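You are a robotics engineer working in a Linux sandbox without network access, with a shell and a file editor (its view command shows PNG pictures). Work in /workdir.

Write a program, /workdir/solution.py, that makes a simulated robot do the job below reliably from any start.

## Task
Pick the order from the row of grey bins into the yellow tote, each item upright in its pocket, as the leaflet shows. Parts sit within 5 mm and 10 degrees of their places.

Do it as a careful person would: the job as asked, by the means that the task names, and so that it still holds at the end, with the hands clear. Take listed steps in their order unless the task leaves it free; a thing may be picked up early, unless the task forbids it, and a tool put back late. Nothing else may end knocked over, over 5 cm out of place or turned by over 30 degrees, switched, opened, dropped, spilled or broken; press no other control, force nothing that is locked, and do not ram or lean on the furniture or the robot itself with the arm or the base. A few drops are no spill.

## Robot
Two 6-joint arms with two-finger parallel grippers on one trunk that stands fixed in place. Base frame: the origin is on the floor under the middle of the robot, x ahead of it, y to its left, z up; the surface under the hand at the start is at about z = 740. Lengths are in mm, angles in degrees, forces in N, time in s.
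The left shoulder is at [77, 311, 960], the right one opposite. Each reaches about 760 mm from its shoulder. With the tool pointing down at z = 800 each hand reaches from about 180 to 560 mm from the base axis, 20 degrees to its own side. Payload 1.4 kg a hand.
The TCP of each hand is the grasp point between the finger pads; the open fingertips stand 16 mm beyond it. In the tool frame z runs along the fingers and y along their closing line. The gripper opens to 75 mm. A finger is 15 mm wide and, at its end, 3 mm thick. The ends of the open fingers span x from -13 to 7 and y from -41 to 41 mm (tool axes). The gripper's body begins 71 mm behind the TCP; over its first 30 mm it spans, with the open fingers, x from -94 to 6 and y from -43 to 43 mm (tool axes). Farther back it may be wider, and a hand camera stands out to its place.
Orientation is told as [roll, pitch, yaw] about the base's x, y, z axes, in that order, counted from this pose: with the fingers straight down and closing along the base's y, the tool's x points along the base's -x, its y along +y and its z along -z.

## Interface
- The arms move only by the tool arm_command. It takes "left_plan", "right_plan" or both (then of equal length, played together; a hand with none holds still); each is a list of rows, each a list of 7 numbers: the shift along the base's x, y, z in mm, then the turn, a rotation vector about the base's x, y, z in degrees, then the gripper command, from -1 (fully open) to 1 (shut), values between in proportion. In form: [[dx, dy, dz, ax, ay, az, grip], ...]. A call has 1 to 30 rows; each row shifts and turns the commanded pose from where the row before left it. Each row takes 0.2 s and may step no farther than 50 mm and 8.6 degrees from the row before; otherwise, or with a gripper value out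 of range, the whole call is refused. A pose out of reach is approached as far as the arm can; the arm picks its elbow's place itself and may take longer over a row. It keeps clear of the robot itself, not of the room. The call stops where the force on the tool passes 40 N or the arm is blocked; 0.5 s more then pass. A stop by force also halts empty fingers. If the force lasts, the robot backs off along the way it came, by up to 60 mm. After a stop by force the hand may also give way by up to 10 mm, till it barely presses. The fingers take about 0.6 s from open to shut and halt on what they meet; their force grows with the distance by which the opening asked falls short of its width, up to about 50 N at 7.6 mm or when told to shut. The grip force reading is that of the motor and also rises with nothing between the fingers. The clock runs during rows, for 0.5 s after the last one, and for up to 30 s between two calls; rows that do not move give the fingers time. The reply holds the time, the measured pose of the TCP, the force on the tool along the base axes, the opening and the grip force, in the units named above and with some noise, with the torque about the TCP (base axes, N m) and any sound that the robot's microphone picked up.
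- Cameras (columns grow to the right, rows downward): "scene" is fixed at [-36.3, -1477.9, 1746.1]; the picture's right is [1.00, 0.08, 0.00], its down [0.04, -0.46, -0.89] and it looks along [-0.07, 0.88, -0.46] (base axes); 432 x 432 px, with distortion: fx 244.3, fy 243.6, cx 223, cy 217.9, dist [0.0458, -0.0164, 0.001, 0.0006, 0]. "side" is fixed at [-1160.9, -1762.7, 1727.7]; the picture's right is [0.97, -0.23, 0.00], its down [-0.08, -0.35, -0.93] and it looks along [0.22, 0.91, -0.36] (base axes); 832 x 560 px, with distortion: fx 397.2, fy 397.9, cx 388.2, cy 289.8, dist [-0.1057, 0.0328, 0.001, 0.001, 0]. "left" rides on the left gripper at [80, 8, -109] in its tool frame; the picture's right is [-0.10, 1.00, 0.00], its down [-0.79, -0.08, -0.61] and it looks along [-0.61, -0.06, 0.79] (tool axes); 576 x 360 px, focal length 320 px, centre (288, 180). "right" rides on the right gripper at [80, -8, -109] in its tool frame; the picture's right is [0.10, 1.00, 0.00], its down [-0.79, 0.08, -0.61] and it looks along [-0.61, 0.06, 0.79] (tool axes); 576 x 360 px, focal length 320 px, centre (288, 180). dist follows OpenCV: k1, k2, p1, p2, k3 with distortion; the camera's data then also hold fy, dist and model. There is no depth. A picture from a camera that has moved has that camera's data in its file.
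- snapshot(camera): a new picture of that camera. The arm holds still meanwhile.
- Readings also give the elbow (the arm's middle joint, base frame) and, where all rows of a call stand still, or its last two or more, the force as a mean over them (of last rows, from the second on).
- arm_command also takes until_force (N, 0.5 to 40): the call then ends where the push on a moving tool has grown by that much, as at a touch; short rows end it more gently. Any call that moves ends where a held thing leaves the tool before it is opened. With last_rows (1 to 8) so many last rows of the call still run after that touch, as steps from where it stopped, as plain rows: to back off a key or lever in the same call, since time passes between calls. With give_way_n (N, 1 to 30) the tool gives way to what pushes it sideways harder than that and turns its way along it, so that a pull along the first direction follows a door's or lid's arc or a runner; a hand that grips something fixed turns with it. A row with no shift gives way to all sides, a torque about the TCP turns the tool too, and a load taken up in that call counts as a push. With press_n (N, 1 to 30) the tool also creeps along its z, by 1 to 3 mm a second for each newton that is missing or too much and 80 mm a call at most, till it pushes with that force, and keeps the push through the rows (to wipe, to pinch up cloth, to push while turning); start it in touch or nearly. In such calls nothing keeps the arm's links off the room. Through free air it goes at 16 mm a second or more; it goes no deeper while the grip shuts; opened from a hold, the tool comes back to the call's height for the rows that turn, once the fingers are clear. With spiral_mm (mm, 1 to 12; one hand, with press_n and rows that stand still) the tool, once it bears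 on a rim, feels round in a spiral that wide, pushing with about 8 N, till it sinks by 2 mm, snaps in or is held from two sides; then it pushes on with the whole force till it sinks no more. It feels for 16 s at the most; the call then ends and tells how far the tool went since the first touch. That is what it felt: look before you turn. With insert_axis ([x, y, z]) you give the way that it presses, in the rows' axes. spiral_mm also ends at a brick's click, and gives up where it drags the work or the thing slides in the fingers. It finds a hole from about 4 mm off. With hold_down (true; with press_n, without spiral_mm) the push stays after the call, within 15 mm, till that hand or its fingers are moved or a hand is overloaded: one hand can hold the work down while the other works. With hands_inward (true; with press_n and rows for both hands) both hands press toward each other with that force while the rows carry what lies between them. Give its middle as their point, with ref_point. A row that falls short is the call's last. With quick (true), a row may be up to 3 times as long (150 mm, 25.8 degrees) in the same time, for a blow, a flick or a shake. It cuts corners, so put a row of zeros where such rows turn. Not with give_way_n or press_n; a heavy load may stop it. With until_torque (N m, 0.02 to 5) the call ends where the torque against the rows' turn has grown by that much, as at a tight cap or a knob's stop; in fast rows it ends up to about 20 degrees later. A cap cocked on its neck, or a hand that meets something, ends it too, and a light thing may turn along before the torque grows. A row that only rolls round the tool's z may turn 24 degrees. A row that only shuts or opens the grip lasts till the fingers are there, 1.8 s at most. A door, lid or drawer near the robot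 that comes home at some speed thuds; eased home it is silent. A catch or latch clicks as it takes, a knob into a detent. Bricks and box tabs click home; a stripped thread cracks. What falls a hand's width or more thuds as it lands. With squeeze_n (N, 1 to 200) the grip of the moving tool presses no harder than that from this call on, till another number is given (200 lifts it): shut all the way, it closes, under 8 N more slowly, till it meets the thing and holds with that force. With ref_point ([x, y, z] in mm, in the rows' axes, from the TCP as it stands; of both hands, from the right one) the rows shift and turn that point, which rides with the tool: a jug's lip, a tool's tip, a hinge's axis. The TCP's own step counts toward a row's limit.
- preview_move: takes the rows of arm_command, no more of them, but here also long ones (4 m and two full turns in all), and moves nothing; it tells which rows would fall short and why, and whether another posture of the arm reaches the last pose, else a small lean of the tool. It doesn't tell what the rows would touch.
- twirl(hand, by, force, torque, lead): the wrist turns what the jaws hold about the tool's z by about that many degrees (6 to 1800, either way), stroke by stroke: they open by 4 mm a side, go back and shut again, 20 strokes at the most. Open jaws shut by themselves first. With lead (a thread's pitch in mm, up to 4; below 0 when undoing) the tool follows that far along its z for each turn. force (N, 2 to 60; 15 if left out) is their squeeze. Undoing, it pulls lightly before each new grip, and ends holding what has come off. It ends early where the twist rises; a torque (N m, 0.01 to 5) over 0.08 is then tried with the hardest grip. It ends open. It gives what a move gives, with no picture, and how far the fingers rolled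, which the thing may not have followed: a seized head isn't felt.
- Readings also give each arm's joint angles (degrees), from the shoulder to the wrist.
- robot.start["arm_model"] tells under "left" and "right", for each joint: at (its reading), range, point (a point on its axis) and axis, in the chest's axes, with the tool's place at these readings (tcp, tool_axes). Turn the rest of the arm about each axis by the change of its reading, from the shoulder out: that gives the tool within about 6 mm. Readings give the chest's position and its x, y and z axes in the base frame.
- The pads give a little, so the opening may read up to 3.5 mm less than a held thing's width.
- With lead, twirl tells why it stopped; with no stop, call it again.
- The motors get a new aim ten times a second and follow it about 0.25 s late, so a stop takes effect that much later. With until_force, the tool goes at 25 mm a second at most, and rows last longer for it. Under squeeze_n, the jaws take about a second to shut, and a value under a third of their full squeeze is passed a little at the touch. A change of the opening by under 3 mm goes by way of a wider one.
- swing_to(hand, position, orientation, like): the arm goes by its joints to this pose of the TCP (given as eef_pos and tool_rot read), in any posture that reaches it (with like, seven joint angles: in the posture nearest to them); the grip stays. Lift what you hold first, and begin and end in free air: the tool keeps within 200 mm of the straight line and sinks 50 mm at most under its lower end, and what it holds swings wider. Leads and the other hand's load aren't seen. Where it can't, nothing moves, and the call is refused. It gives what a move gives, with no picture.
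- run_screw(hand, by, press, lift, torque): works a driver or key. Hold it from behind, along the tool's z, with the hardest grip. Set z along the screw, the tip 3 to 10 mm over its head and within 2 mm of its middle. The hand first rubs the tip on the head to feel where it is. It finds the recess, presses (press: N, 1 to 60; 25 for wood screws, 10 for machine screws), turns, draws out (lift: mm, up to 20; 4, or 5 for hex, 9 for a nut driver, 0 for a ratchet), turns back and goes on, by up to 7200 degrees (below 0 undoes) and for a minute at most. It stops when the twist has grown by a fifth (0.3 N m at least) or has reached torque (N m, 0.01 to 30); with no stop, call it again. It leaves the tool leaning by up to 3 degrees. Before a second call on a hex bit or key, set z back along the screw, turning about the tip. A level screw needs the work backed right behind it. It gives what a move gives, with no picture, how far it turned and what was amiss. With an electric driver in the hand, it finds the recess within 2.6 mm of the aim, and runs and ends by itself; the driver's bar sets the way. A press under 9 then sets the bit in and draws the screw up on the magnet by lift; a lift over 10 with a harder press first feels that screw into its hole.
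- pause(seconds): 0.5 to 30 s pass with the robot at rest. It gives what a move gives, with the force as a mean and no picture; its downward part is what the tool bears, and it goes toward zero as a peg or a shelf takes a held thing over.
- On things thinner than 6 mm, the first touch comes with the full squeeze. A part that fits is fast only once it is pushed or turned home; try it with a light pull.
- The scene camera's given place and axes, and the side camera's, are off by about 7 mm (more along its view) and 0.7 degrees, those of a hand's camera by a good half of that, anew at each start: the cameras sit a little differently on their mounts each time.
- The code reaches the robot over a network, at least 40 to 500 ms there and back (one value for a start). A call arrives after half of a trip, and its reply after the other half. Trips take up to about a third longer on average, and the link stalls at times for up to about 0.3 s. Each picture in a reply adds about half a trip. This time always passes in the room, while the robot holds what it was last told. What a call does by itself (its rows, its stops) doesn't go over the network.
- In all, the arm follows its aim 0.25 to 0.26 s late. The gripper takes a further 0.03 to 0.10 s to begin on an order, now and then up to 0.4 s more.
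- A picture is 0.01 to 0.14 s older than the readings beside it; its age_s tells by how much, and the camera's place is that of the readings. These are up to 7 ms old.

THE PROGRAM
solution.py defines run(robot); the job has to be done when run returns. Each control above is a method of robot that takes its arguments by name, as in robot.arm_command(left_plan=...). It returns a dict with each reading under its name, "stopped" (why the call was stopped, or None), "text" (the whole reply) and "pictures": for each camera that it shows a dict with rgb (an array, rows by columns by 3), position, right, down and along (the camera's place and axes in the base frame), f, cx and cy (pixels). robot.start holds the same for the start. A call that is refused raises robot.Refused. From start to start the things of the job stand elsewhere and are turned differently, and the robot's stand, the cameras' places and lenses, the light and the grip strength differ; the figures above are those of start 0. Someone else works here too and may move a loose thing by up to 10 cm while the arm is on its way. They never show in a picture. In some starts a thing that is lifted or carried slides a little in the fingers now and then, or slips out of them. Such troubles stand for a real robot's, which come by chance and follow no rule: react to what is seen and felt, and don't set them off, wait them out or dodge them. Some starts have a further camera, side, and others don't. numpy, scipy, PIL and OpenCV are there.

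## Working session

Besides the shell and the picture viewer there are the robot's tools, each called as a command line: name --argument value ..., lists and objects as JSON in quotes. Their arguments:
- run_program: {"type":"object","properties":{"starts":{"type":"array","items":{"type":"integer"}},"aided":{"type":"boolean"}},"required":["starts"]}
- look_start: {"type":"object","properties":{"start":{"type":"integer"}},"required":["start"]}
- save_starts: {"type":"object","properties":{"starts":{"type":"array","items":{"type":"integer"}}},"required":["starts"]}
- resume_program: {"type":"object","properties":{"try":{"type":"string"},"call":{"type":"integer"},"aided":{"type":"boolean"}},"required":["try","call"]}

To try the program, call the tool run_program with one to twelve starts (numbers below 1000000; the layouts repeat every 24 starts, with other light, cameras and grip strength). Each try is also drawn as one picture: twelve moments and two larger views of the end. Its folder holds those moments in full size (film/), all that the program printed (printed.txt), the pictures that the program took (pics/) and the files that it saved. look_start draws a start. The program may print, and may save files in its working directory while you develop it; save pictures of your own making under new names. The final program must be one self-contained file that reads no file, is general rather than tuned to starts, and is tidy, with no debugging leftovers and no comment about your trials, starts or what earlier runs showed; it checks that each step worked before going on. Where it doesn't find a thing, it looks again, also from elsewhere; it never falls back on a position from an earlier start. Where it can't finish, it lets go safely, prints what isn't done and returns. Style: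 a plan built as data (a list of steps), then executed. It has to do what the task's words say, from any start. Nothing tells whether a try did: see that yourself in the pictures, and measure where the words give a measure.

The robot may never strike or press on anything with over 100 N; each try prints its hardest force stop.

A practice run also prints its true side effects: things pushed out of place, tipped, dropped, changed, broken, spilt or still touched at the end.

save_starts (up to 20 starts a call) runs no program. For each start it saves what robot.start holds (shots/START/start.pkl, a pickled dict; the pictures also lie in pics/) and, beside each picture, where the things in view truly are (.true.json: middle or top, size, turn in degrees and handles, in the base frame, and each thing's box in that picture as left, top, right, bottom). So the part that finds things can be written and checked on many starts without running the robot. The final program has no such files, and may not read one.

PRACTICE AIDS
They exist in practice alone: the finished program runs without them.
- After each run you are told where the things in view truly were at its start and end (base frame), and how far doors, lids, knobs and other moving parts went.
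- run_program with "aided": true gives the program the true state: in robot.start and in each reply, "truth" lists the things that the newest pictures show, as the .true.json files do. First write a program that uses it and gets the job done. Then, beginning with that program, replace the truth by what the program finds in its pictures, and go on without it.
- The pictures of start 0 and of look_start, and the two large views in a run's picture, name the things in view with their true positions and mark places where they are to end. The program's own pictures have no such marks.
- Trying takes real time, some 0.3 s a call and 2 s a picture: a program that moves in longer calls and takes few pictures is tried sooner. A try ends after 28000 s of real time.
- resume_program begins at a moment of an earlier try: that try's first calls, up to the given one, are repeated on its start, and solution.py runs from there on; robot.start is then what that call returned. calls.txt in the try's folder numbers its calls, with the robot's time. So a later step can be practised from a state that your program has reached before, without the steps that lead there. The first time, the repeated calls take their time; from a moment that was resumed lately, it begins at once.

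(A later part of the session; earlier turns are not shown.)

```bash
cd /workdir && cat src/d_plan.py && cat hooks.py && cat build.sh && cat judge.py
```

```text
# ---------------------------------------------------------------------------------------------
# Choosing grips
# ---------------------------------------------------------------------------------------------

HOVER = 40.0                    # how far above its goal the tool is aimed
PICK_PLAY = (22.0, 14.0)        # what the opening may exceed the width by, to take a thing
RELEASE_PLAY = 9.0
RELEASE_RISES = (0.0, 7.0, 14.0)    # how far above a pocket's floor a thing may be let go
REGRIP_COST = 10.0

Grip = namedtuple("Grip", "lean depth quarter")
# A way to stand at a thing: the tool's pose, the fingers' opening, and what speaks against it.
Stance = namedtuple("Stance", "cost tool opening rise")


@dataclass
class Load:
    """What a hand holds; hold is the tool's pose in the thing's frame."""
    thing: Thing
    hold: np.ndarray
    width: float


def hand_spheres(opening, side):
    """Centres and radii, in the tool frame, of spheres that cover the hand and its fingers' way."""
    camera = shift(88.5, 9 * side, -120) @ turn(1, -37.5)
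    corners = np.array([(x, y, z) for x in (-9, 9) for y in (-9, 9) for z in (-9, 9)], float)
    spheres = [(*corner, 7) for corner in carry(camera, corners)]
    spheres += [(65, 9 * side, -124, 12), (40, 9 * side, -125, 12), (-20, 0, -150, 48)]
    spheres += [(x, y, z, 4) for x, z in ((8, -64), (-25, -64), (8, -100)) for y in range(-60, 61, 20)]
    for z, back, thickness in zip(FINGER_Z, FINGER_BACK, FINGER_THICKNESS):
        outer = opening / 2 + FINGER_PAD + thickness
        points = [(x, outer) for x in np.linspace(FINGER_FRONT, max(back, -30), 4)]
        if z > -35:
            points += [(x, y) for x in (FINGER_FRONT, back)[:1 + (z > 0)]
                       for y in np.linspace(opening / 2 - 10, outer, 3, endpoint=False)]
        spheres += [(x, sign * y, z, 0) for x, y in points for sign in (-1, 1)]
    spheres = np.array(spheres, float)
    return spheres[:, :3], spheres[:, 3]


def clearance(arm, tools, opening, obstacles):
    """The hand's distance from the nearest obstacle, at each of these poses."""
    centres, radii = hand_spheres(opening, arm.side)
    points = carry(tools, centres)
    middles = carry(tools, np.array([[30.0, 0.0, -55.0]]))[:, 0, :2]
    nearest = (points[..., 2] - radii - TABLE).min(-1)
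    for thing in obstacles:
        near = np.linalg.norm(middles - thing.xy, axis=1) < 125 + np.hypot(*thing.kind.half)
        if near.any():
            distance = (solid_distance(thing, points[near]) - radii).min(-1)
            nearest[near] = np.minimum(nearest[near], distance)
    return nearest


def pose_costs(arm, tools, opening, obstacles):
    """How bad each tool pose is, for its joints and its clearance; infinite if it won't do."""
    costs = np.full(len(tools), np.inf)
    room = np.where(tools[:, 1, 3] * arm.side > -260, arm.joint_room(tools), 0.0)
    able = np.flatnonzero(room > 1.5)
    room[able] = np.minimum(room[able], arm.joint_room(shift(z=HOVER) @ tools[able]) + 1.0)
    able = np.flatnonzero(room > 1.5)
    if len(able):
        free = np.minimum(clearance(arm, tools[able], opening, obstacles), arm.body_room(tools[able]) + 4.0)
        wrist_side = arm.joints_for(tools[able])[:, 4]
        costs[able] = np.where(free > 1.0, 12 * np.exp(-free / 3) + 4 * np.exp(-room[able] / 6)
                               + (wrist_side / 45) ** 2, np.inf)
        for failed in arm.misgivings:
            costs[able] += 5 * np.exp(-((six_of(inverse(failed) @ tools[able]) / 20) ** 2).sum(1))
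    return costs


def period_of(kind):
    """The least turn about its own axis that leaves a thing's shape as it is; fine steps if round."""
    return 10.0 if kind.round else 90.0 if kind.half[0] == kind.half[1] else 180.0


def stances(arm, kind, poses, holds, width, obstacles, purpose):
    """The best stance for each pose of a thing and each hold, to "take", "insert" or "stand" it."""
    if purpose == "take":
        options = [(0.0, min(width + play, FULL_OPENING), 1.5 * rank) for rank, play in enumerate(PICK_PLAY)]
    else:
        options = [(rise, width + RELEASE_PLAY, rise / 3) for rise in RELEASE_RISES if purpose == "insert" or not rise]
    spins = turn(2, np.arange(0.0, 360.0, period_of(kind)))
    tools = poses[:, None, None] @ spins @ holds[:, None]
    costs = np.concatenate([pose_costs(arm, (shift(z=rise) @ tools).reshape(-1, 4, 4), opening, obstacles)
                            .reshape(tools.shape[:3]) + extra for rise, opening, extra in options], -1)
    option, spin = np.divmod(costs.argmin(-1), len(spins))
    rises, openings, _ = np.array(options).T[:, option]
    tools = np.take_along_axis(tools, spin[..., None, None, None], 2)[:, :, 0]
    return Stance(costs.min(-1), shift(z=rises) @ tools, openings, rises)


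def stance(arm, kind, pose, hold, width, obstacles, purpose):
    return Stance(*(part[0, 0] for part in stances(arm, kind, pose[None], hold[None], width, obstacles, purpose)))


def grips_for(kind):
    quarters = (0, 90) if period_of(kind) == 180 else (0,)
    return [Grip(lean, depth, quarter) for quarter in quarters for lean in range(0, 71, 5) for depth in (6, 12, 18, 25, 32)]


def width_in(kind, grip):
    return 2.0 * kind.half[1 if grip.quarter == 0 else 0]


def hold_of(kind, grip):
    return tool_pose(0.0, 0.0, kind.height - grip.depth, grip.quarter, grip.lean)


def grip_costs(arms, kind, poses, obstacles, purpose, wanted=True):
    """The cost of each wanted grip of each arm at each of these poses of a thing."""
    grips = grips_for(kind)
    costs = np.full((len(poses), len(arms), len(grips)), np.inf)
    own = np.array([(grip.lean / 85) ** 2 + 1.0 * np.exp((12 - grip.depth) / 7) for grip in grips])
    for arm, its_costs, its_wanted in zip(arms, costs.swapaxes(0, 1), np.broadcast_to(wanted, costs.shape[1:])):
        for quarter in (0, 90):
            chosen = [index for index, grip in enumerate(grips) if grip.quarter == quarter and its_wanted[index]]
            if chosen:
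                holds = np.array([hold_of(kind, grips[index]) for index in chosen])
                width = width_in(kind, grips[chosen[0]])
                its_costs[:, chosen] = stances(arm, kind, poses, holds, width, obstacles, purpose).cost
    return costs + own


def free_spots(kind, surface, obstacles):
    """Poses where a thing can stand for a while, within the known part of the table."""
    places = table_grid(25.0).reshape(-1, 2)
    places = places[[cv2.pointPolygonTest(surface, tuple(place), True) > 25 for place in places]]
    points = np.c_[places, np.full(len(places), TABLE + 25)]
    gap = np.min([solid_distance(thing, points) if thing.kind is not BIN else
                  abs(outline_distance(BIN, carry(inverse(thing.pose), points)) + BIN_WALL / 2) - BIN_WALL / 2
                  for thing in obstacles], 0)
    yaws = (0.0,) if kind.round else np.arange(0.0, period_of(kind), 15.0)
    return np.array([grounded(Thing(kind, standing(*place, TABLE, yaw)), obstacles)
                     for place in places[gap > np.hypot(*kind.half) + 12] for yaw in yaws])


# ===== development hooks (not part of the final program) =====
import pickle as _pk, time as _time, traceback as _tb, sys as _sys
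np.set_printoptions(precision=1, suppress=True, linewidth=200)
_LOG = []; _REC = []; _ST = {'truth': {}, 'n': 0, 'pic': 0, 'clock': 0}
def _log(*a): _LOG.append(f"[{_ST['n']:3d} {_ST['clock']:5.0f}] " + ' '.join(str(x) for x in a))
class _Robot:
    def __init__(s, r): s.r = r; s.start = r.start; s.Refused = r.Refused
    def arm_command(s, **k):
        _ST['n'] += 1
        o = s.r.arm_command(**k); _ST['clock'] = o.get('clock', 0)
        extra = [l for l in o['text'].split('\n') if not l.startswith(('left_', 'right_', 'clock', 'chest')) and 'allow a turn' not in l]
        if extra or o['stopped']: _log('   reply', (o['stopped'] or str(extra))[:150])
        return o
    def snapshot(s, **k):
        _ST['n'] += 1; _ST['file'] = _ST.get('file', -1) + 1; o = s.r.snapshot(**k); _ST['last_truth'] = o.get('truth'); return o
_look = Arm.look
def _look2(s):
    n0 = _ST['n']; p = _look(s)
    if _ST['n'] > n0 + 2: _log('  shots', _ST['n'] - n0)
    _ST['pic'] += 1; p.number = _ST['pic']; p.truth = _ST['last_truth']
    _REC.append(dict(n=p.number, file=_ST['file'], call=_ST['n'], arm=s.name, joints=p.joints, flaws=s.flaws.copy(), opening=p.opening, truth=p.truth, fits=[],
                     hold=s.load and (s.load.thing.kind.name, s.load.hold.copy()), world=[(t.kind.name, t.pose.copy(), t.pocket) for t in _ST['job'].world]))
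    return p
Arm.look = _look2
_trace = trace
def trace(picture, thing, others, spread, reach, pivot=None):
    f = _trace(picture, thing, others, spread, reach, pivot); who = _sys._getframe(1).f_code.co_name
    if not who.startswith(('<list', 'confirm', 'sight_f', 'fit_from', '<gen')):
        pv = thing.pose if pivot is None else pivot
        ch = six_of(inverse(pv) @ f.pose @ inverse(thing.pose) @ pv)
        _log('  trace', who, 'pic', picture.number, thing.kind.name[:7], f'match {f.match:.2f}', 'n', len(f.sighting.points) if f.sighting else 0, 'change', ch, 'at', f.pose[:3, 3])
        _REC[picture.number - 1]['fits'].append((who, thing.kind.name, thing.pose.copy(), f.pose.copy(), f.match, pivot is not None, thing.pocket))
    return f
def _wrap(cls, name, before=None, after=None):
    if not hasattr(cls, name): return
    fn = getattr(cls, name)
    def w(s, *a, **k):
        if before: _log(name, *before(s, *a, **k))
        t = _time.process_time(); r = fn(s, *a, **k)
        if after: _log(name, *after(s, r, *a, **k), f'cpu {_time.process_time()-t:.1f}')
        return r
    setattr(cls, name, w)
def _things(w): return ' '.join(f"{t.kind.name[:3]}({t.xy[0]:.0f},{t.xy[1]:.0f},{t.yaw:.0f}|{getattr(t,'score',0):.2f})" for t in w)
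_err = lambda arm, g: (arm.name[0], 'miss', (arm.pose - g)[:3, 3], six_of(inverse(g) @ arm.pose)[3:], 'F', arm.reading('wrist_force'), 'q', arm.read_joints(arm.read_pose()).round(0))
_wrap(Job, 'take_stock', after=lambda s, r, *a: (_things(s.world),))
_wrap(Job, 'get_bearings', after=lambda s, r: ('\n', *(str(a.flaws.round(2).tolist()) + '\n' for a in s.arms)))
_calibrate = calibrate
def calibrate(arms, tote, sightings, fingers):
    _calibrate(arms, tote, sightings, fingers)
    _log('calibrate', len(fingers), ' '.join(f"{s.picture.number}:{np.median(abs(misses(s, inverse(s.picture.camera) @ tote.pose))):.1f}" for s in sightings), tote.xy)
_wrap(Job, 'fill', before=lambda s, k, *a: ('=========', k.name, *a))
_wrap(Job, 'refresh', after=lambda s, r, *a: (_things(r), 'loose', sum(len(s.loose(k)) for k in ORDERED_GOODS)))
_wrap(Job, 'hardest_pocket', after=lambda s, r: (r,))
_wrap(Job, 'pull_tote', before=lambda s, h, w: (w, *(_plan(a, k, s.without(s.tote)) for a, k in zip(s.arms, h))))
_wrap(Job, 'lower_into', after=lambda s, r, *a: (r,))
_wrap(Job, 'bring_over', after=lambda s, r, arm, p, purpose, *a: (purpose, r and _plan(arm, r[0], s.world)))
_wrap(Job, 'choose_grip', after=lambda s, r, t, p: (p, r[0].name, *r[1:]))
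_wrap(Job, 'stand_aside', after=lambda s, r, *a: (_things(s.world[-1:]),))
_wrap(Job, 'insert', after=lambda s, r, *a: (bool(r),))
_wrap(Arm, 'settle', after=lambda s, r, g, *a: _err(s, g))
_wrap(Arm, 'feel_to', after=lambda s, r, g, *a, **k: ('near' if r < 4 else f'SHORT {r:.0f}', *_err(s, g)))
_wrap(Arm, 'set_fingers', after=lambda s, r, o: (s.name[0], o, s.reading('width'), s.reading('finger_force')))
def _plan(arm, r, obstacles):
    return f"cost {r.cost:.1f} open {r.opening} rise {r.rise} {r.tool[:3, 3]} hd {yaw_of(r.tool @ turn(1, 180)):.0f} lean {180 - tilt_of(r.tool):.0f} clear {clearance(arm, r.tool[None], r.opening, obstacles)} room {arm.joint_room(r.tool):.1f}"
_stance = stance
def stance(*a):
    r = _stance(*a); _log('  stance', a[-1], _plan(a[0], r, a[5])); return r
_trace_held = trace_held
def trace_held(picture, thing, others):
    f = _trace_held(picture, thing, others); c = six_of(inverse(thing.pose) @ f.pose)
    _log('  SLID' if np.linalg.norm(c[:3]) > 7 or np.linalg.norm(c[3:]) > 6 else '  held', 'pic', picture.number, f'match {f.match:.2f} tilt {tilt_of(thing.pose):.0f}', c)
    _REC[picture.number - 1]['fits'].append(('check_load', thing.kind.name, thing.pose, f.pose, f.match, True, None))
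    return f
_init = Job.__init__
def _init2(s, robot): _init(s, robot); _ST['job'] = s
Job.__init__ = _init2
_print = print
def print(*a): _log('PRINT', *a); _print(*a)
_run = run
def run(robot):
    try: _run(_Robot(robot))
    except Exception: _log(_tb.format_exc()); _print(_tb.format_exc()[-600:])
    finally:
        _log('end cpu', _time.process_time())
        open('log.txt', 'w').write('\n'.join(_LOG) + '\n')
        _pk.dump(dict(rec=_REC, mounts={a.name: a.mount for a in _ST['job'].arms}, flaws={a.name: a.flaws for a in _ST['job'].arms}), open('rec.pkl', 'wb'))
#!/bin/bash
# build.sh -> clean solution.py ; build.sh dev -> with logging hooks
cd /workdir; cat src/[a-z]_*.py > solution.py
[ "$1" = dev ] && cat hooks.py >> solution.py
python3 -m py_compile solution.py && wc -l solution.py
# judge.py NNN : one summary per try of that run number
import sys,glob,re,pickle,numpy as np
for d in sorted(glob.glob(f'/workdir/runs/{sys.argv[1]}_*'),key=lambda s:int(s.split('start')[1])):
    try: L=open(d+'/log.txt').read()
    except Exception: print(d,'no log'); continue
    ls=L.split('\n'); rec=pickle.load(open(d+'/rec.pkl','rb'))['rec']
    print('==',d.split('/')[-1],ls[-2][:30],'in',L.count('insert True'),'asides',L.count('] stand_aside'),'shots',L.count('  shots'),'short',L.count('SHORT'),'stops',L.count('stopped in row'))
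    for l in ls:
        if 'PRINT' in l or 'Error' in l or 'insert False' in l or 'out of reach' in l: print('  ',l[:160])
    known=[]
    for r in rec:
        for t in r['truth'] or []:
            c=np.array(t['centre'])
            if not any(k[0]==t['name'] and np.linalg.norm(k[1]-c)<2.5 for k in known):
                if r['n']>20 and any(k[0]==t['name'] for k in known) and (c[2]<800 or 'bin' in t['name'] or not r['hold']) and not(t['foot_top_z'][0]==746) and 'leaflet' not in t['name'] and abs(c[1])<700: print('   moved: pic',r['n'],'call',r['call'],'hold' if r['hold'] else '',t['name'],c.round().tolist(),t['yaw'],'tilt',t['tilt'])
                known.append((t['name'],c))
```

```bash
cd /workdir && cat src/e_job.py
```

```text
# ---------------------------------------------------------------------------------------------
# The steps
# ---------------------------------------------------------------------------------------------

# Views of the whole table: inward heading, distance from the first joint's axis, height, lean.
SURVEY_VIEWS = ((-35, 280, 1020, 6), (-15, 380, 1020, 14), (-8, 240, 1000, 0),
                (10, 380, 1020, 14), (18, 260, 1000, 0), (42, 300, 1010, 5))
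# Views of the tote, to calibrate on: the fingers' opening, the distance short of its middle,
# height, lean, inward twist.
TOTE_VIEWS = ((75, 130, 935, 12, -20), (75, 90, 905, 30, 10), (0, 130, 895, 45, -20), (0, 200, 910, 58, 0))

EASY_REACH = 7.0                # the cost of a pocket up to which the tote stays where it is
MOST_PULL = 45.0
TRIES = 5


class Job:
    """What is known of the table, and the steps that change it."""

    def __init__(self, robot):
        self.arms = [Arm(robot, "left"), Arm(robot, "right")]
        self.tote = None
        self.tote_home = None
        self.surface = None
        self.world = []
        self.asides = cycle((0.0, 9.0, -8.0))

    def without(self, thing):
        return [other for other in self.world if other is not thing]

    def loose(self, kind):
        return [thing for thing in self.world if thing.kind is kind and not thing.pocket]

    def empty_pockets(self, kind):
        """The farthest comes first, as the hand has to reach over the nearer ones."""
        filled = {thing.pocket for thing in self.world}
        pockets = [pocket for pocket, its_kind in POCKETS.items() if its_kind is kind and pocket not in filled]
        return sorted(pockets, key=lambda pocket: -pocket_pose(self.tote.pose, pocket)[0, 3])

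    def place_tote(self, pose):
        self.tote.pose = pose
        for thing in self.world:
            if thing.pocket:
                thing.pose = pocket_pose(pose, thing.pocket)

    def park(self, arms):
        for arm in arms:
            inward, *rest = SURVEY_VIEWS[0]
            goal = arm.polar_pose(-arm.side * inward, *rest)
            if apart(arm.pose, goal) > 30:
                arm.travel(goal)

    def make_way_for(self, arm):
        self.park([other for other in self.arms if other is not arm])

    def nearer_arm(self, xy):
        return min(self.arms, key=lambda arm: arm.bearing(xy)[1])

    # ----- Looking -----

    def sweep(self):
        """Pictures of the whole table from both hands, each time from other headings."""
        pictures, aside = [], next(self.asides)
        for arm in self.arms:
            self.make_way_for(arm)
            arm.rise()
            arm.opening = 0.0
            for inward, *rest in SURVEY_VIEWS:
                arm.travel(arm.polar_pose(-arm.side * (inward + aside), *rest))
                pictures.append(arm.look())
        return pictures

    def tote_view(self, arm, back, z, lean, twist):
        heading, distance = arm.bearing(self.tote.xy)
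        poses = np.array([arm.polar_pose(heading, distance - back - more, z, lean, -arm.side * twist)
                          for more in range(0, 250, 5)])
        return poses[np.minimum(arm.joint_room(poses), 6.0).argmax()]

    def calibrate_on(self, pictures, fingers):
        """Calibrate on those of the pictures that show the tote and agree about it."""
        fits = [trace(picture, self.tote, [], ANYWHERE_NEAR, 25) for picture in pictures]
        sightings = [fit.sighting for fit in fits if fit.match > 0.75 and len(fit.sighting.points) > 60]
        while all(sum(sighting.picture.arm is arm for sighting in sightings) > len(pictures) / 10 for arm in self.arms):
            calibrate(self.arms, self.tote, sightings, fingers)
            errors = [np.median(abs(misses(sighting, inverse(sighting.picture.camera) @ self.tote.pose)))
                      for sighting in sightings]
            if max(errors) < 1.5:
                return
            del sightings[np.argmax(errors)]
        raise Failure("the views of the tote do not agree")

    def get_bearings(self):
        """Find the tote, calibrate both arms on it, and find what else stands on the table."""
        pictures = self.sweep()
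        fits = [fit for fit in map(search_tote, pictures) if fit.match > 0.88]
        fits.sort(key=lambda fit: len(fit.sighting.points))
        best = list({fit.sighting.picture.arm: fit for fit in fits}.values())
        if len(best) < 2 or abs(wrap(yaw_of(best[0].pose) - yaw_of(best[1].pose))) > 20:
            raise Failure("the tote does not show well enough")
        self.tote = Thing(TOTE, standing(*fits[-1].pose[:2, 3], TABLE, yaw_of(fits[-1].pose)))
        fingers = [sighting for arm in self.arms for sighting in sight_fingers(arm.first_picture)]
        calibrate(self.arms, self.tote, [fit.sighting for fit in best], fingers)
        self.calibrate_on(pictures, fingers)
        close_ups = []
        for arm in reversed(self.arms):
            self.make_way_for(arm)
            for opening, *view in TOTE_VIEWS:
                arm.opening = opening
                arm.travel(self.tote_view(arm, *view))
                close_ups.append(arm.look())
                fingers += sight_fingers(close_ups[-1]) if opening else []
        self.calibrate_on(pictures + close_ups, fingers)
        self.tote_home = self.tote.xy.copy()
        self.take_stock(pictures)
        corners = [carry(thing.pose, outline(thing.kind, 20.0)[0])[:, :2] for thing in self.world]
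        self.surface = cv2.convexHull(np.concatenate(corners).astype(np.float32))

    def take_stock(self, pictures):
        """Find the bins, and all goods that are not in their pockets yet."""
        self.world = [self.tote] + [thing for thing in self.world if thing.pocket]
        self.world += find_bins(pictures, self.tote)
        wanted = {**{kind: len(self.empty_pockets(kind)) for kind in ORDERED_GOODS}, **dict.fromkeys(OTHER_GOODS, 1)}
        self.world += find_goods(wanted, pictures, self.world)

    def look_at_tote(self, arm):
        """Bring the tote's place up to date, as it may have been moved; gives the picture."""
        self.make_way_for(arm)
        arm.rise()
        arm.opening = 0.0
        for twist, higher in ((0.0, 0.0), (25.0, 40.0), (-25.0, 40.0)):
            arm.travel(shift(z=higher) @ arm.view_of(self.tote.pose[:3, 3] + 30 * UP, twist, 10.0))
            picture = arm.look()
            if self.find_tote(picture):
                return picture
        raise Failure("the tote does not show well enough")

    def look_again(self):
        pictures = self.sweep()
        self.look_at_tote(self.nearer_arm(self.tote.xy))
        self.take_stock(pictures)

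    def count_goods(self):
        """Everything that the order needs has to be found before the hands go among the goods."""
        for looks_left in (2, 1, 0):
            missing = [kind.name for kind in ORDERED_GOODS if len(self.loose(kind)) < len(self.empty_pockets(kind))]
            if not missing:
                return
            if looks_left:
                self.look_again()
        raise Failure("not found: " + ", ".join(missing))

    def in_the_way(self, picture):
        """What may hide something in a picture: the things on the table, and the load."""
        load = picture.arm.load
        return self.world + ([Thing(load.thing.kind, picture.tool @ inverse(load.hold))] if load else [])

    def find_tote(self, picture):
        """Fit the tote to a picture; tells whether it shows well enough for that."""
        known = standing(*self.tote.xy, TABLE, self.tote.yaw)
        self.place_tote(known)
        fit = trace(picture, self.tote, self.in_the_way(picture), ON_THE_TABLE, 10)
        if fit.match < 0.7:
            _, pose = spot_tote(picture, around=self.tote.xy)
            if pose is not None:
                self.place_tote(pose @ turn(2, 180.0 * (abs(wrap(yaw_of(pose) - self.tote.yaw)) > 90)))
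                fit = best_of([fit, trace(picture, self.tote, self.in_the_way(picture), ON_THE_TABLE, 15)])
        self.place_tote(fit.pose if fit.match > 0.6 else known)
        return fit.match > 0.6

    def refresh(self, pictures, around):
        """Bring the loose goods around a place up to date; gives those that were seen."""
        near = [thing for kind in ORDERED_GOODS for thing in self.loose(kind)
                if np.linalg.norm(thing.xy - around) < 150]
        wanted = {kind: sum(thing.kind is kind for thing in near) for kind in ORDERED_GOODS if self.empty_pockets(kind)}
        found = find_goods(wanted, pictures, [thing for thing in self.world if thing not in near], around, 185.0)
        ways = np.array([[min(apart(thing.pose, other.pose), 125.0) if thing.kind is other.kind else 125.0
                          for other in found] for thing in near]).reshape(len(near), len(found))
        seen = []
        for row, column in zip(*linear_sum_assignment(np.sqrt(ways))):
            if ways[row, column] < 125:
                near[row].pose = found[column].pose
                seen.append(near[row])
        self.world += [other for other in found if not any(other.pose is thing.pose for thing in seen)]
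        return seen

    def find_again(self, thing):
        """Look at a thing and its neighbours, as they may have been moved."""
        arm, pictures = self.nearer_arm(thing.xy), []
        self.make_way_for(arm)
        arm.rise()
        arm.opening = FULL_OPENING
        for twist, higher in ((0.0, 0.0), (25.0, 40.0), (-25.0, 40.0)):
            arm.travel(shift(z=higher) @ arm.view_of(thing.pose[:3, 3] + 70 * UP, twist, higher / 4))
            pictures.append(arm.look())
            if thing in self.refresh(pictures, thing.xy.copy()):
                return
        self.world.remove(thing)
        raise Failure(f"the {thing.kind.name} is no longer where it was")

    def has_slid(self, arm, picture):
        """Bring the hold up to date; tells whether the load has slid in the fingers."""
        load, tool = arm.load, picture.tool
        known = tool @ inverse(load.hold)
        fit = trace_held(picture, Thing(load.thing.kind, known), self.world)
        change = six_of(inverse(known) @ fit.pose)
        slid = np.linalg.norm(change[:3]) > 7 or np.linalg.norm(change[3:]) > 6
        if fit.match < 0.5:
            return False
        load.hold = inverse(known @ nudge(change if slid else change / 2)) @ tool
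        return slid

    def sits_right(self, thing, picture):
        fit = trace(picture, thing, self.world, IN_A_POCKET, 10)
        return fit.match > 0.3 and apart(middle_of(Thing(thing.kind, fit.pose)), middle_of(thing)) < 10

    # ----- Deciding -----

    def insert_costs(self, kind, pockets, obstacles):
        poses = np.array([pocket_pose(self.tote.pose, pocket) for pocket in pockets])
        return grip_costs(self.arms, kind, poses, obstacles, "insert")

    def hardest_pocket(self):
        """The cost of the hardest pocket, as they are filled in their turn."""
        obstacles, costs = [self.tote], []
        for kind in ORDERED_GOODS:
            for pocket in self.empty_pockets(kind):
                costs.append(self.insert_costs(kind, [pocket], obstacles).min())
                obstacles.append(Thing(kind, pocket_pose(self.tote.pose, pocket)))
        return max(costs)

    def onward_costs(self, kind, pocket, obstacles):
        """Free spots to change the grip at, and the cost of going on from each to the pocket."""
        insert = self.insert_costs(kind, [pocket], obstacles)[0]
        spots = free_spots(kind, self.surface, obstacles)
        easiest = insert <= np.sort(insert, axis=None)[7]
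        onward = grip_costs(self.arms, kind, spots, obstacles, "take", easiest & np.isfinite(insert)) + insert
        onward = onward.min((1, 2))
        best = np.argsort(onward)[:np.clip(np.isfinite(onward).sum(), 1, 200)]
        return spots[best], onward[best]

    def choose_thing(self, kind):
        """The thing for the next pocket, such that the rest of its kind have good ways too."""
        things, pockets = self.loose(kind), self.empty_pockets(kind)
        takes = [grip_costs(self.arms, kind, thing.pose[None], self.without(thing), "take")[0] for thing in things]
        costs = np.array([[min((take + insert).min(), take.min() + insert.min() + REGRIP_COST, 1e3)
                           for take in takes] for insert in self.insert_costs(kind, pockets, self.world)])
        costs[0] *= 1.5
        rows, columns = linear_sum_assignment(costs[:len(things)])
        return things[columns[0]], pockets[rows[0]]

    def choose_grip(self, thing, pocket):
        """The arm and the grip that bring the thing into the pocket, or else to a spot on the way."""
        kind, others = thing.kind, self.without(thing)
        take = grip_costs(self.arms, kind, thing.pose[None], others, "take")[0]
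        insert = self.insert_costs(kind, [pocket], others)[0]
        costs = take + insert
        if costs.min() > take.min() + insert.min() + REGRIP_COST:
            spots, onward = self.onward_costs(kind, pocket, others)
            wanted = np.isfinite(take) & [grip.depth == 25 and grip.lean % 10 == 0 for grip in grips_for(kind)]
            stand = grip_costs(self.arms, kind, spots, others, "stand", wanted | (take == take.min()))
            costs = np.minimum(costs, take + (stand + onward[:, None, None]).min(0) + REGRIP_COST / 2)
        if not np.isfinite(costs.min()):
            raise Failure(f"there is no way to bring the {kind.name} into its pocket")
        arm, grip = np.unravel_index(costs.argmin(), costs.shape)
        return self.arms[arm], grips_for(kind)[grip], (take + insert)[arm, grip] == costs.min()

    # ----- Drawing the tote within reach -----

    def room_to_pull(self):
        """How much farther the tote may come toward the robot."""
        ways = np.arange(0.0, MOST_PULL, 1.0)
        rims = carry(shift(-ways) @ self.tote.pose, outline(TOTE, 5.0)[0] + 30 * UP)
        gaps = np.min([solid_distance(thing, rims).min(1) for thing in self.without(self.tote)], 0)
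        allowed = np.linalg.norm(self.tote.xy - np.outer(ways, (1, 0)) - self.tote_home, axis=1) < MOST_PULL
        return ways[np.append(allowed & (gaps > 4), False)[1:].argmin()]

    def hook_for(self, arm, way):
        """A stance with the shut fingers on the foam, just inside the tote's near wall."""
        frame = standing(*self.tote.xy, TABLE + FOAM_TOP, wrap(self.tote.yaw + 90, 180))
        along, twist, lean = np.mgrid[90:161:10.0, -30:46:15.0, 10:46:2.0].reshape(3, -1)
        inside = 3.0 + (TOTE.height - FOAM_TOP) * np.tan(np.radians(lean))
        tools = (frame @ tool_pose(inside - TOTE_INSIDE[1], along * arm.side, 0.0, -twist * arm.side, lean)
                 @ shift(-FINGER_FRONT, 0.0, -FINGER_Z[0]))
        costs = lean / 15 + np.max([pose_costs(arm, shift(-part) @ tools, 0.0, self.without(self.tote))
                                    for part in np.linspace(0, way, 4)], 0)
        return Stance(costs.min(), tools[costs.argmin()], 0.0, 0.0)

    def pull_tote(self, hooks, way):
        self.park(self.arms)
        for arm, hook in zip(self.arms, hooks):
            arm.opening = hook.opening
            arm.travel(shift(z=HOVER) @ hook.tool)
            arm.settle(shift(z=15.0) @ hook.tool)
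            arm.feel_to(shift(z=-1.0) @ hook.tool)
        goals = [shift(-way) @ arm.pose for arm in self.arms]
        for _ in range(2):
            play(self.arms, [arm.line(goal) for arm, goal in zip(self.arms, goals)], until_force=TOUCHES[-1])
        for offset in (shift(8.0, 0.0, 3.0), shift(z=HOVER)):
            play(self.arms, [arm.line(offset @ arm.pose) for arm in self.arms])
        self.place_tote(shift(2.0 - way) @ self.tote.pose)

    def draw_tote_near(self):
        """Pull the tote a little toward the robot, if some pocket is hard to reach."""
        for _ in range(3):
            way = self.room_to_pull()
            hooks = [self.hook_for(arm, way) for arm in self.arms]
            if self.hardest_pocket() < EASY_REACH or way < 5 or any(np.isinf(hook.cost) for hook in hooks):
                return
            self.pull_tote(hooks, way)
            self.look_at_tote(self.nearer_arm(self.tote.xy))

    # ----- Handling the goods -----

    def aim_at(self, arm, thing, tool):
        """Hover over a stance at a thing until the pictures agree; gives the thing's pose as seen."""
        seen, relative = thing.pose, inverse(thing.pose) @ tool
        height = max(tool[2, 3] + HOVER, thing.pose[2, 3] + thing.kind.height + 24)
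        arm.travel(at_height(tool, height))
        for _ in range(3):
            fit = trace(arm.look(), Thing(thing.kind, seen), self.without(thing), AS_AIMED, 20)
            if fit.match < 0.35 or np.linalg.norm(fit.pose[:2, 3] - thing.xy) > 14:
                break
            before, seen = seen, standing(*fit.pose[:3, 3], yaw_of(fit.pose))
            arm.settle(at_height(seen @ relative, height), 1.5)
            if np.linalg.norm(seen[:2, 3] - before[:2, 3]) < 4:
                return seen
        raise Failure(f"the {thing.kind.name} is not where it was seen")

    def take(self, arm, thing, grip):
        kind, others = thing.kind, self.without(thing)
        hold, width = hold_of(kind, grip), width_in(kind, grip)
        plan = stance(arm, kind, thing.pose, hold, width, others, "take")
        self.make_way_for(arm)
        arm.rise()
        arm.opening = plan.opening
        arm.misgivings.append(plan.tool)
        goal = self.aim_at(arm, thing, plan.tool) @ inverse(thing.pose) @ plan.tool
        if arm.feel_to(goal) > 7.0:
            raise Failure(f"the hand met something on its way to the {kind.name}")
        arm.settle(goal, 1.2)
        arm.set_fingers(0.0)
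        if not -4.0 < arm.reading("width") - width < 0.5:
            arm.set_fingers(plan.opening)
            raise Failure(f"the fingers did not close on the {kind.name}")
        arm.misgivings.pop()
        hold = hold @ inverse(nudge(six_of(inverse(arm.pose) @ goal) * (1, 0, 1, 0, 1, 0)))
        arm.load = Load(thing, hold, width)
        self.world.remove(thing)
        arm.rise()

    def bring_over(self, arm, poses, purpose, costs=0.0):
        """Hold the load upright above the best of these poses, planning anew if it slides.

        Gives the stance and a picture from there, or None if this hold doesn't allow any.
        """
        load = arm.load
        for _ in range(4):
            plans = stances(arm, load.thing.kind, poses, load.hold[None], load.width, self.world, purpose)
            totals = plans.cost[:, 0] + costs
            if not np.isfinite(totals.min()):
                break
            plan = Stance(*(part[totals.argmin(), 0] for part in plans))
            target = plan.tool @ inverse(load.hold)
            arm.travel(at_height(plan.tool, CARRY_HEIGHT))
            if self.has_slid(arm, arm.look()):
                continue
            left = arm.feel_to(shift(z=HOVER + 4 - plan.rise) @ target @ load.hold)
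            picture = arm.look()
            if self.has_slid(arm, picture):
                continue
            if left > 10:
                raise Failure(f"the {load.thing.kind.name} met something on its way down")
            return plan._replace(tool=target @ load.hold), picture
        return None

    def let_go(self, arm, opening):
        """Open the fingers and draw back a little; gives the thing, where it was left."""
        load, arm.load = arm.load, None
        load.thing.pose = arm.pose @ inverse(load.hold)
        load.thing.pose = grounded(load.thing, self.world)
        self.world.append(load.thing)
        arm.set_fingers(opening)
        return load.thing

    def stand_aside(self, arm, pocket):
        """Stand the load on a free spot, if possible one from which the pocket can be reached."""
        kind = arm.load.thing.kind
        spots, onward = self.onward_costs(kind, pocket, self.world)
        arrival = (self.bring_over(arm, spots, "stand", onward)
                   or self.bring_over(arm, free_spots(kind, self.surface, self.world), "stand"))
        if not arrival:
            raise Failure(f"there is no free spot for the {kind.name}")
        plan, _ = arrival
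        arm.settle(shift(z=14.0) @ plan.tool, 1.5)
        if arm.feel_to(shift(z=-4.0) @ plan.tool) > 14.0:
            arm.misgivings.append(plan.tool)
            raise Failure(f"the {kind.name} met something as it was put down")
        self.let_go(arm, plan.opening)
        arm.rise()

    def lower_into(self, arm, plan, picture):
        """Lower the load from above a pocket; tells whether it went in."""
        seat, tote = inverse(self.tote.pose) @ plan.tool, self.tote
        for looks_left in (1, 0):
            fit = trace(picture, tote, self.in_the_way(picture), CLOSE_BY, 8)
            if fit.match < 0.4 and len(visible_edges(picture, tote, self.in_the_way(picture))[0]) > 50:
                return False
            before, tote = tote, Thing(TOTE, fit.pose if fit.match > 0.7 else tote.pose)
            goal = tote.pose @ seat
            arm.settle(shift(z=HOVER - 4 - plan.rise) @ goal)
            if apart(before.pose @ seat, goal) < 4 or not looks_left:
                break
            picture = arm.look()
        depth = FOAM_TOP - POCKET_FLOOR - plan.rise
        arm.feel_to(shift(z=depth - 9.0) @ goal)
        arm.feel_to(at_height(arm.pose, goal[2, 3] - 1.5))
        return arm.pose[2, 3] - goal[2, 3] < 0.35 * depth + 1.0

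    def insert(self, arm, pocket):
        """Put the load into the pocket; gives the thing, or None if this grip doesn't do."""
        for tries_left in (1, 0):
            arrival = self.bring_over(arm, pocket_pose(self.tote.pose, pocket)[None], "insert")
            if not arrival:
                break
            if self.lower_into(arm, *arrival):
                thing = self.let_go(arm, arrival[0].opening)
                thing.pose, thing.pocket = pocket_pose(self.tote.pose, pocket), pocket
                return thing
            if tries_left:
                self.look_at_tote(arm)
        return None

    def check_pocket(self, arm, thing):
        """See from above that a thing stands in its pocket."""
        if self.sits_right(thing, self.look_at_tote(arm)):
            return
        for twist in (25.0, -25.0):
            arm.travel(arm.view_of(thing.pose[:3, 3] + 70 * UP, twist, 10.0))
            if self.sits_right(thing, arm.look()):
                return
        self.world.remove(thing)
        raise Failure(f"the {thing.kind.name} does not stand in its pocket")

    def fill(self, kind):
        """Bring one thing of this kind into its pocket, changing the grip on the way if need be."""
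        for _ in range(3):
            if not self.loose(kind):
                self.look_again()
            if not self.loose(kind):
                raise Failure(f"no {kind.name} is to be seen")
            thing, pocket = self.choose_thing(kind)
            self.find_again(thing)
            arm, grip, direct = self.choose_grip(thing, pocket)
            self.take(arm, thing, grip)
            if direct and self.insert(arm, pocket):
                return self.check_pocket(arm, thing)
            self.stand_aside(arm, pocket)
        raise Failure(f"the {kind.name} does not get into its pocket")

    def recover(self):
        """After some trouble, put down whatever is held and see how things stand now."""
        for arm in self.arms:
            if arm.load:
                self.stand_aside(arm, self.empty_pockets(arm.load.thing.kind)[0])
            arm.rise()
        if self.world:
            self.look_again()

    def clear_hands(self):
        self.park(self.arms)


Step = namedtuple("Step", "text action arguments")
LAST_STEP = Step("take the hands clear", Job.clear_hands, ())


def build_plan():
    plan = [Step("find the tote and the goods", Job.get_bearings, ()),
            Step("count the goods", Job.count_goods, ()),
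            Step("have the tote within reach", Job.draw_tote_near, ())]
    for kind, pockets in LEAFLET:
        plan += [Step(f"put {kind.name} {number + 1} into its pocket", Job.fill, (kind,))
                 for number in range(len(pockets))]
    return plan


def carry_out(robot, job, step):
    """Try a step a few times; tells whether it worked."""
    for attempt in range(TRIES):
        try:
            if attempt:
                job.recover()
            step.action(job, *step.arguments)
            return True
        except (Failure, robot.Refused) as trouble:
            print(f"{step.text}: {trouble}")
    return False


def run(robot):
    job, plan = Job(robot), build_plan()
    while plan and carry_out(robot, job, plan[0]):
        plan.pop(0)
    if not carry_out(robot, job, LAST_STEP):
        plan.append(LAST_STEP)
    for step in plan:
        print(f"Not done: {step.text}")
```

```bash
cd /workdir && cat t50.py && echo ---- && cat t51.py && echo ---- && cat dev.py && echo ---- && cat t28.py && cat ed.py && cat lg.sh
```

```text
from dev import *
D=[]
for run in ['015_start0','015_start10','015_start13','015_start21','015_start3','015_start6','016_start4','021_start5','021_start8','021_start17','021_start1']:
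    g=replay(run); s=int(run.split('start')[1]); ty=[t for t in T[s] if t['name']=='order tote'][0]
    tote=g.d['rec'][20]['world'][0][1] if s not in (8,17,1) else None
    if tote is None:
        import re; l=[l for l in open(f'runs/{run}/log.txt') if 'calibrate' in l][-1]; tote=shift(*map(float,re.findall(r'[-\d.]+',l[l.rindex('['):])),740)
    G=shift(*(np.array([*ty['centre'][:2],740])-tote[:3,3]))
    D+=[(a,G) for a in g.arms.values()]
def errs(p):
    o=[]
    for a,G in D:
        q=a.read_joints(a.polar_pose(-a.side*p[0],p[1],p[2],p[3],-a.side*p[4])); o.append((G@a.tool_at(q))[:3,3]-(a.base@forward_kinematics(q))[:3,3])
    return np.array(o)
r=least_squares(lambda p:np.r_[(errs(p)-errs(p).mean(0)).ravel(),0.003*(p-[0,370,800,0,0])],[0,370,800,0,0.],x_scale=[10,100,100,10,10]); print(r.x); e=errs(r.x); print(e.mean(0),e.std(0)); print(e.T)
for p in ([0,370,800,0,0],[0,300,800,0,0],[0,400,900,0,0],[0,300,960,0,0]): e=errs(p); print(p,e.mean(0),e.std(0))
----
from dev import *
g=replay(sys.argv[1]); p=g(int(sys.argv[2])); kind=KN[sys.argv[3]]
job=Job.__new__(Job); job.arms=list(g.arms.values()); job.world=p.world; job.tote=job.world[0]
job.surface=cv2.convexHull(np.concatenate([carry(t.pose,outline(t.kind,20.)[0])[:,:2] for t in job.world]).astype('f4'))
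G=grips_for(kind)
def sh(c):
    for a,cs in zip('lr',c):
        o=np.argsort(cs)[:5]; print('  ',a,[(tuple(G[i]),round(float(cs[i]),1)) for i in o if np.isfinite(cs[i])])
for t in job.loose(kind): print('take',t.xy,t.yaw); sh(grip_costs(job.arms,kind,t.pose[None],job.without(t),'take')[0])
for pk in job.empty_pockets(kind): print('insert',pk); sh(job.insert_costs(kind,[pk],job.world)[0])
print(job.choose_thing(kind)[0].xy)
sheet([overlay(p)],1)
----
import pickle,sys,time,itertools,glob
_src=''.join(open(f).read() for f in sorted(glob.glob('/workdir/src/[a-z]_*.py')))
open('/workdir/tmp/all.py','w').write(_src)
exec(compile(_src,'/workdir/tmp/all.py','exec'))
np.set_printoptions(linewidth=220,suppress=True,precision=1)
cv2.setNumThreads(1)
T=pickle.load(open('/workdir/tmp/truth.pkl','rb'))
KN={k.name:k for k in(VITAMIN,LIGHTS,MINT,CRAYON,*OTHER_GOODS)}; KN['order tote']=TOTE
def things_of(tr):
    o=[]
    for t in tr:
        k=BIN if 'pick bin' in t['name'] else KN.get(t['name'])
        if k: o.append(Thing(k,standing(*t['centre'][:2],t['foot_top_z'][0],t['yaw'])))
    return o
class R: pass
def load(run):
    s=int(run.split('start')[1]); r=R(); r.start=pickle.load(open(f'shots/{s}/start.pkl','rb')); arms=[Arm(r,'left'),Arm(r,'right')]
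    L=pickle.load(open(f'runs/{run}/log.pkl','rb')); P=[]
    for i,l in enumerate(L):
        if l['kind']=='snap':
            arm=arms[l['hand']=='right']; arm.reply=L[i-1]; P.append(Picture(arm,l['pictures'][l['hand']]))
    return arms,P,things_of(T[s])
def show(p,thing,world,fit,held=False,size=300):
    t=Thing(thing.kind,fit.pose,thing.pocket); pts,px,n=visible_edges(p,t,[w for w in world if w is not thing],held)
    if not len(px): px=p.project(np.array([[0,0,0.],[0,0,86]]),inverse(p.camera)@t.pose)
    c=(px.min(0)+px.max(0))/2; k=size/(np.ptp(px,axis=0).max()+30); M=np.array([[-k,0,size/2+k*c[0]],[0,-k,size/2+k*c[1]]])
    im=cv2.warpAffine(np.clip(p.rgb*1.3,0,255).astype('u1'),M,(size,size),flags=cv2.INTER_CUBIC)
    for q in px: cv2.circle(im,tuple((M@[*q,1]).round().astype(int).tolist()),1,(255,0,255),-1)
    if fit.sighting:
        for q in fit.sighting.found: cv2.circle(im,tuple((M@[*q,1]).round().astype(int).tolist()),1,(0,255,255),-1)
    cv2.putText(im,f'{fit.match:.2f}',(3,15),0,.5,(255,255,255)); return im
def sheet(ims,cols,path='/workdir/tmp/m.png'):
    ims=list(ims)+[0*ims[0]]*(-len(ims)%cols)
    cv2.imwrite(path,np.vstack([np.hstack(ims[i:i+cols]) for i in range(0,len(ims),cols)])[...,::-1])
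import json
def replay(run):
    """Pictures of a hooks run; each has .rec, .world, and its arm has the flaws of that moment."""
    import copy
    d=pickle.load(open(f'/workdir/runs/{run}/rec.pkl','rb')); s=int(run.split('start')[1])
    r=R(); r.start=pickle.load(open('/workdir/shots/0/start.pkl','rb'))
    fs=[f for f in sorted(glob.glob(f'/workdir/runs/{run}/pics/*.png')) if not f.split('/')[-1].startswith('000')]
    arms={n:Arm(r,n) for n in('left','right')}
    for n,a in arms.items(): a.mount=d['mounts'][n]; a.flaws=d['flaws'][n].copy()
    def get(n):
        rec=d['rec'][n-1]; f=fs[rec.get('file',n-1)]; j=json.load(open(f[:-4]+'.json')); j['rgb']=cv2.imread(f)[...,::-1]
        p=Picture(arms[rec['arm']],j); p.joints=rec['joints']; p.opening=rec['opening']; p.rec=rec; p.number=n
        p.world=[Thing(BIN if k=='bin' else TOTE if k=='tote' else KN[k],pose,pk) for k,pose,pk in rec['world']]
        return p
    get.d=d; get.arms=arms
    return get
def overlay(p,world=None,k=1.0):
    im=np.ascontiguousarray(np.clip(p.rgb*1.3,0,255).astype('u1'))
    for t in world or p.world:
        pts=outline(t.kind,4.0)[0]+t.kind.height*UP; v=inverse(p.camera)@t.pose
        pts=pts[carry(v,pts)[:,2]>20]
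        for q in p.project(pts,v):
            if abs(q).max()<2000: cv2.circle(im,tuple(q.round().astype(int).tolist()),1,(255,0,255),-1)
    im=im[::-1,::-1].copy(); cv2.putText(im,str(p.number),(4,16),0,.55,(255,255,0),2)
    return cv2.resize(im,None,fx=k,fy=k,interpolation=cv2.INTER_AREA)
----
from dev import *
for s in map(int,sys.argv[1:]):
    r=R(); r.start=pickle.load(open(f'shots/{s}/start.pkl','rb')); j=Job(r); j.world=things_of(T[s]); j.tote=[t for t in j.world if t.kind is TOTE][0]
    j.surface=cv2.convexHull(np.concatenate([carry(t.pose,outline(t.kind,20.)[0])[:,:2] for t in j.world]).astype('f4')); o=[]; t0=time.time(); j.tote_home=j.tote.xy.copy()
    if j.hardest_pocket()>EASY_REACH:
        w=j.room_to_pull(); o.append(f'PULL{w:.0f}')
        for a in j.arms: h=j.hook_for(a,w); o.append(f'({180-tilt_of(h.tool):.0f},{h.cost:.0f})')
        j.place_tote(shift(2-w)@j.tote.pose)
    for kind,ps in LEAFLET:
        for _ in ps:
            if not j.loose(kind): o.append('?'); continue
            t,p=j.choose_thing(kind); oth=j.without(t)
            tk=grip_costs(j.arms,kind,t.pose[None],oth,'take')[0]; ins=grip_costs(j.arms,kind,pocket_pose(j.tote.pose,p)[None],oth,'insert')[0]
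            try: a,g,d=j.choose_grip(t,p); i=(j.arms.index(a),grips_for(kind).index(g)); o.append(f"{a.name[0]}{g.lean}/{g.depth}{'' if d else 'R'}:{tk[i]:.0f}+{ins[i] if d else ins.min():.0f}")
            except Failure: o.append(f'FAIL:{tk.min():.0f}+{ins.min():.0f}')
            t.pocket=p; t.pose=pocket_pose(j.tote.pose,p)
    print(s,' '.join(o),f'{time.time()-t0:.0f}s',flush=True)
A,B,C,D,E='/workdir/src/a_base.py','/workdir/src/b_arm.py','/workdir/src/c_see.py','/workdir/src/d_plan.py','/workdir/src/e_job.py'
H='/workdir/hooks.py'
def sub(f,a,b):
    s=open(f).read(); assert s.count(a)==1,(f,a,s.count(a)); open(f,'w').write(s.replace(a,b))
def between(f,a,b,new):
    s=open(f).read(); assert s.count(a)==1,(f,a,s.count(a)); i=s.index(a); j=s.index(b,i+1) if b else len(s); open(f,'w').write(s[:i]+new+s[j:])
#!/bin/bash
# lg.sh RUN FROM TO [all] : compact log lines between call numbers
awk -v a=${2:-0} -v b=${3:-9999} '/^\[/{n=substr($0,2,4)+0} n>=a&&n<=b' /workdir/runs/$1/log.txt | { if [ "$4" = all ]; then cat; else grep -v "settle\|stance\|set_fingers\|feel_to near"; fi; } | sed -E 's/ cpu 0\.[0-9]$//; s/  +/ /g; s/\[ /[/g; s/ \]/]/g' | cut -c1-${W:-170}
```

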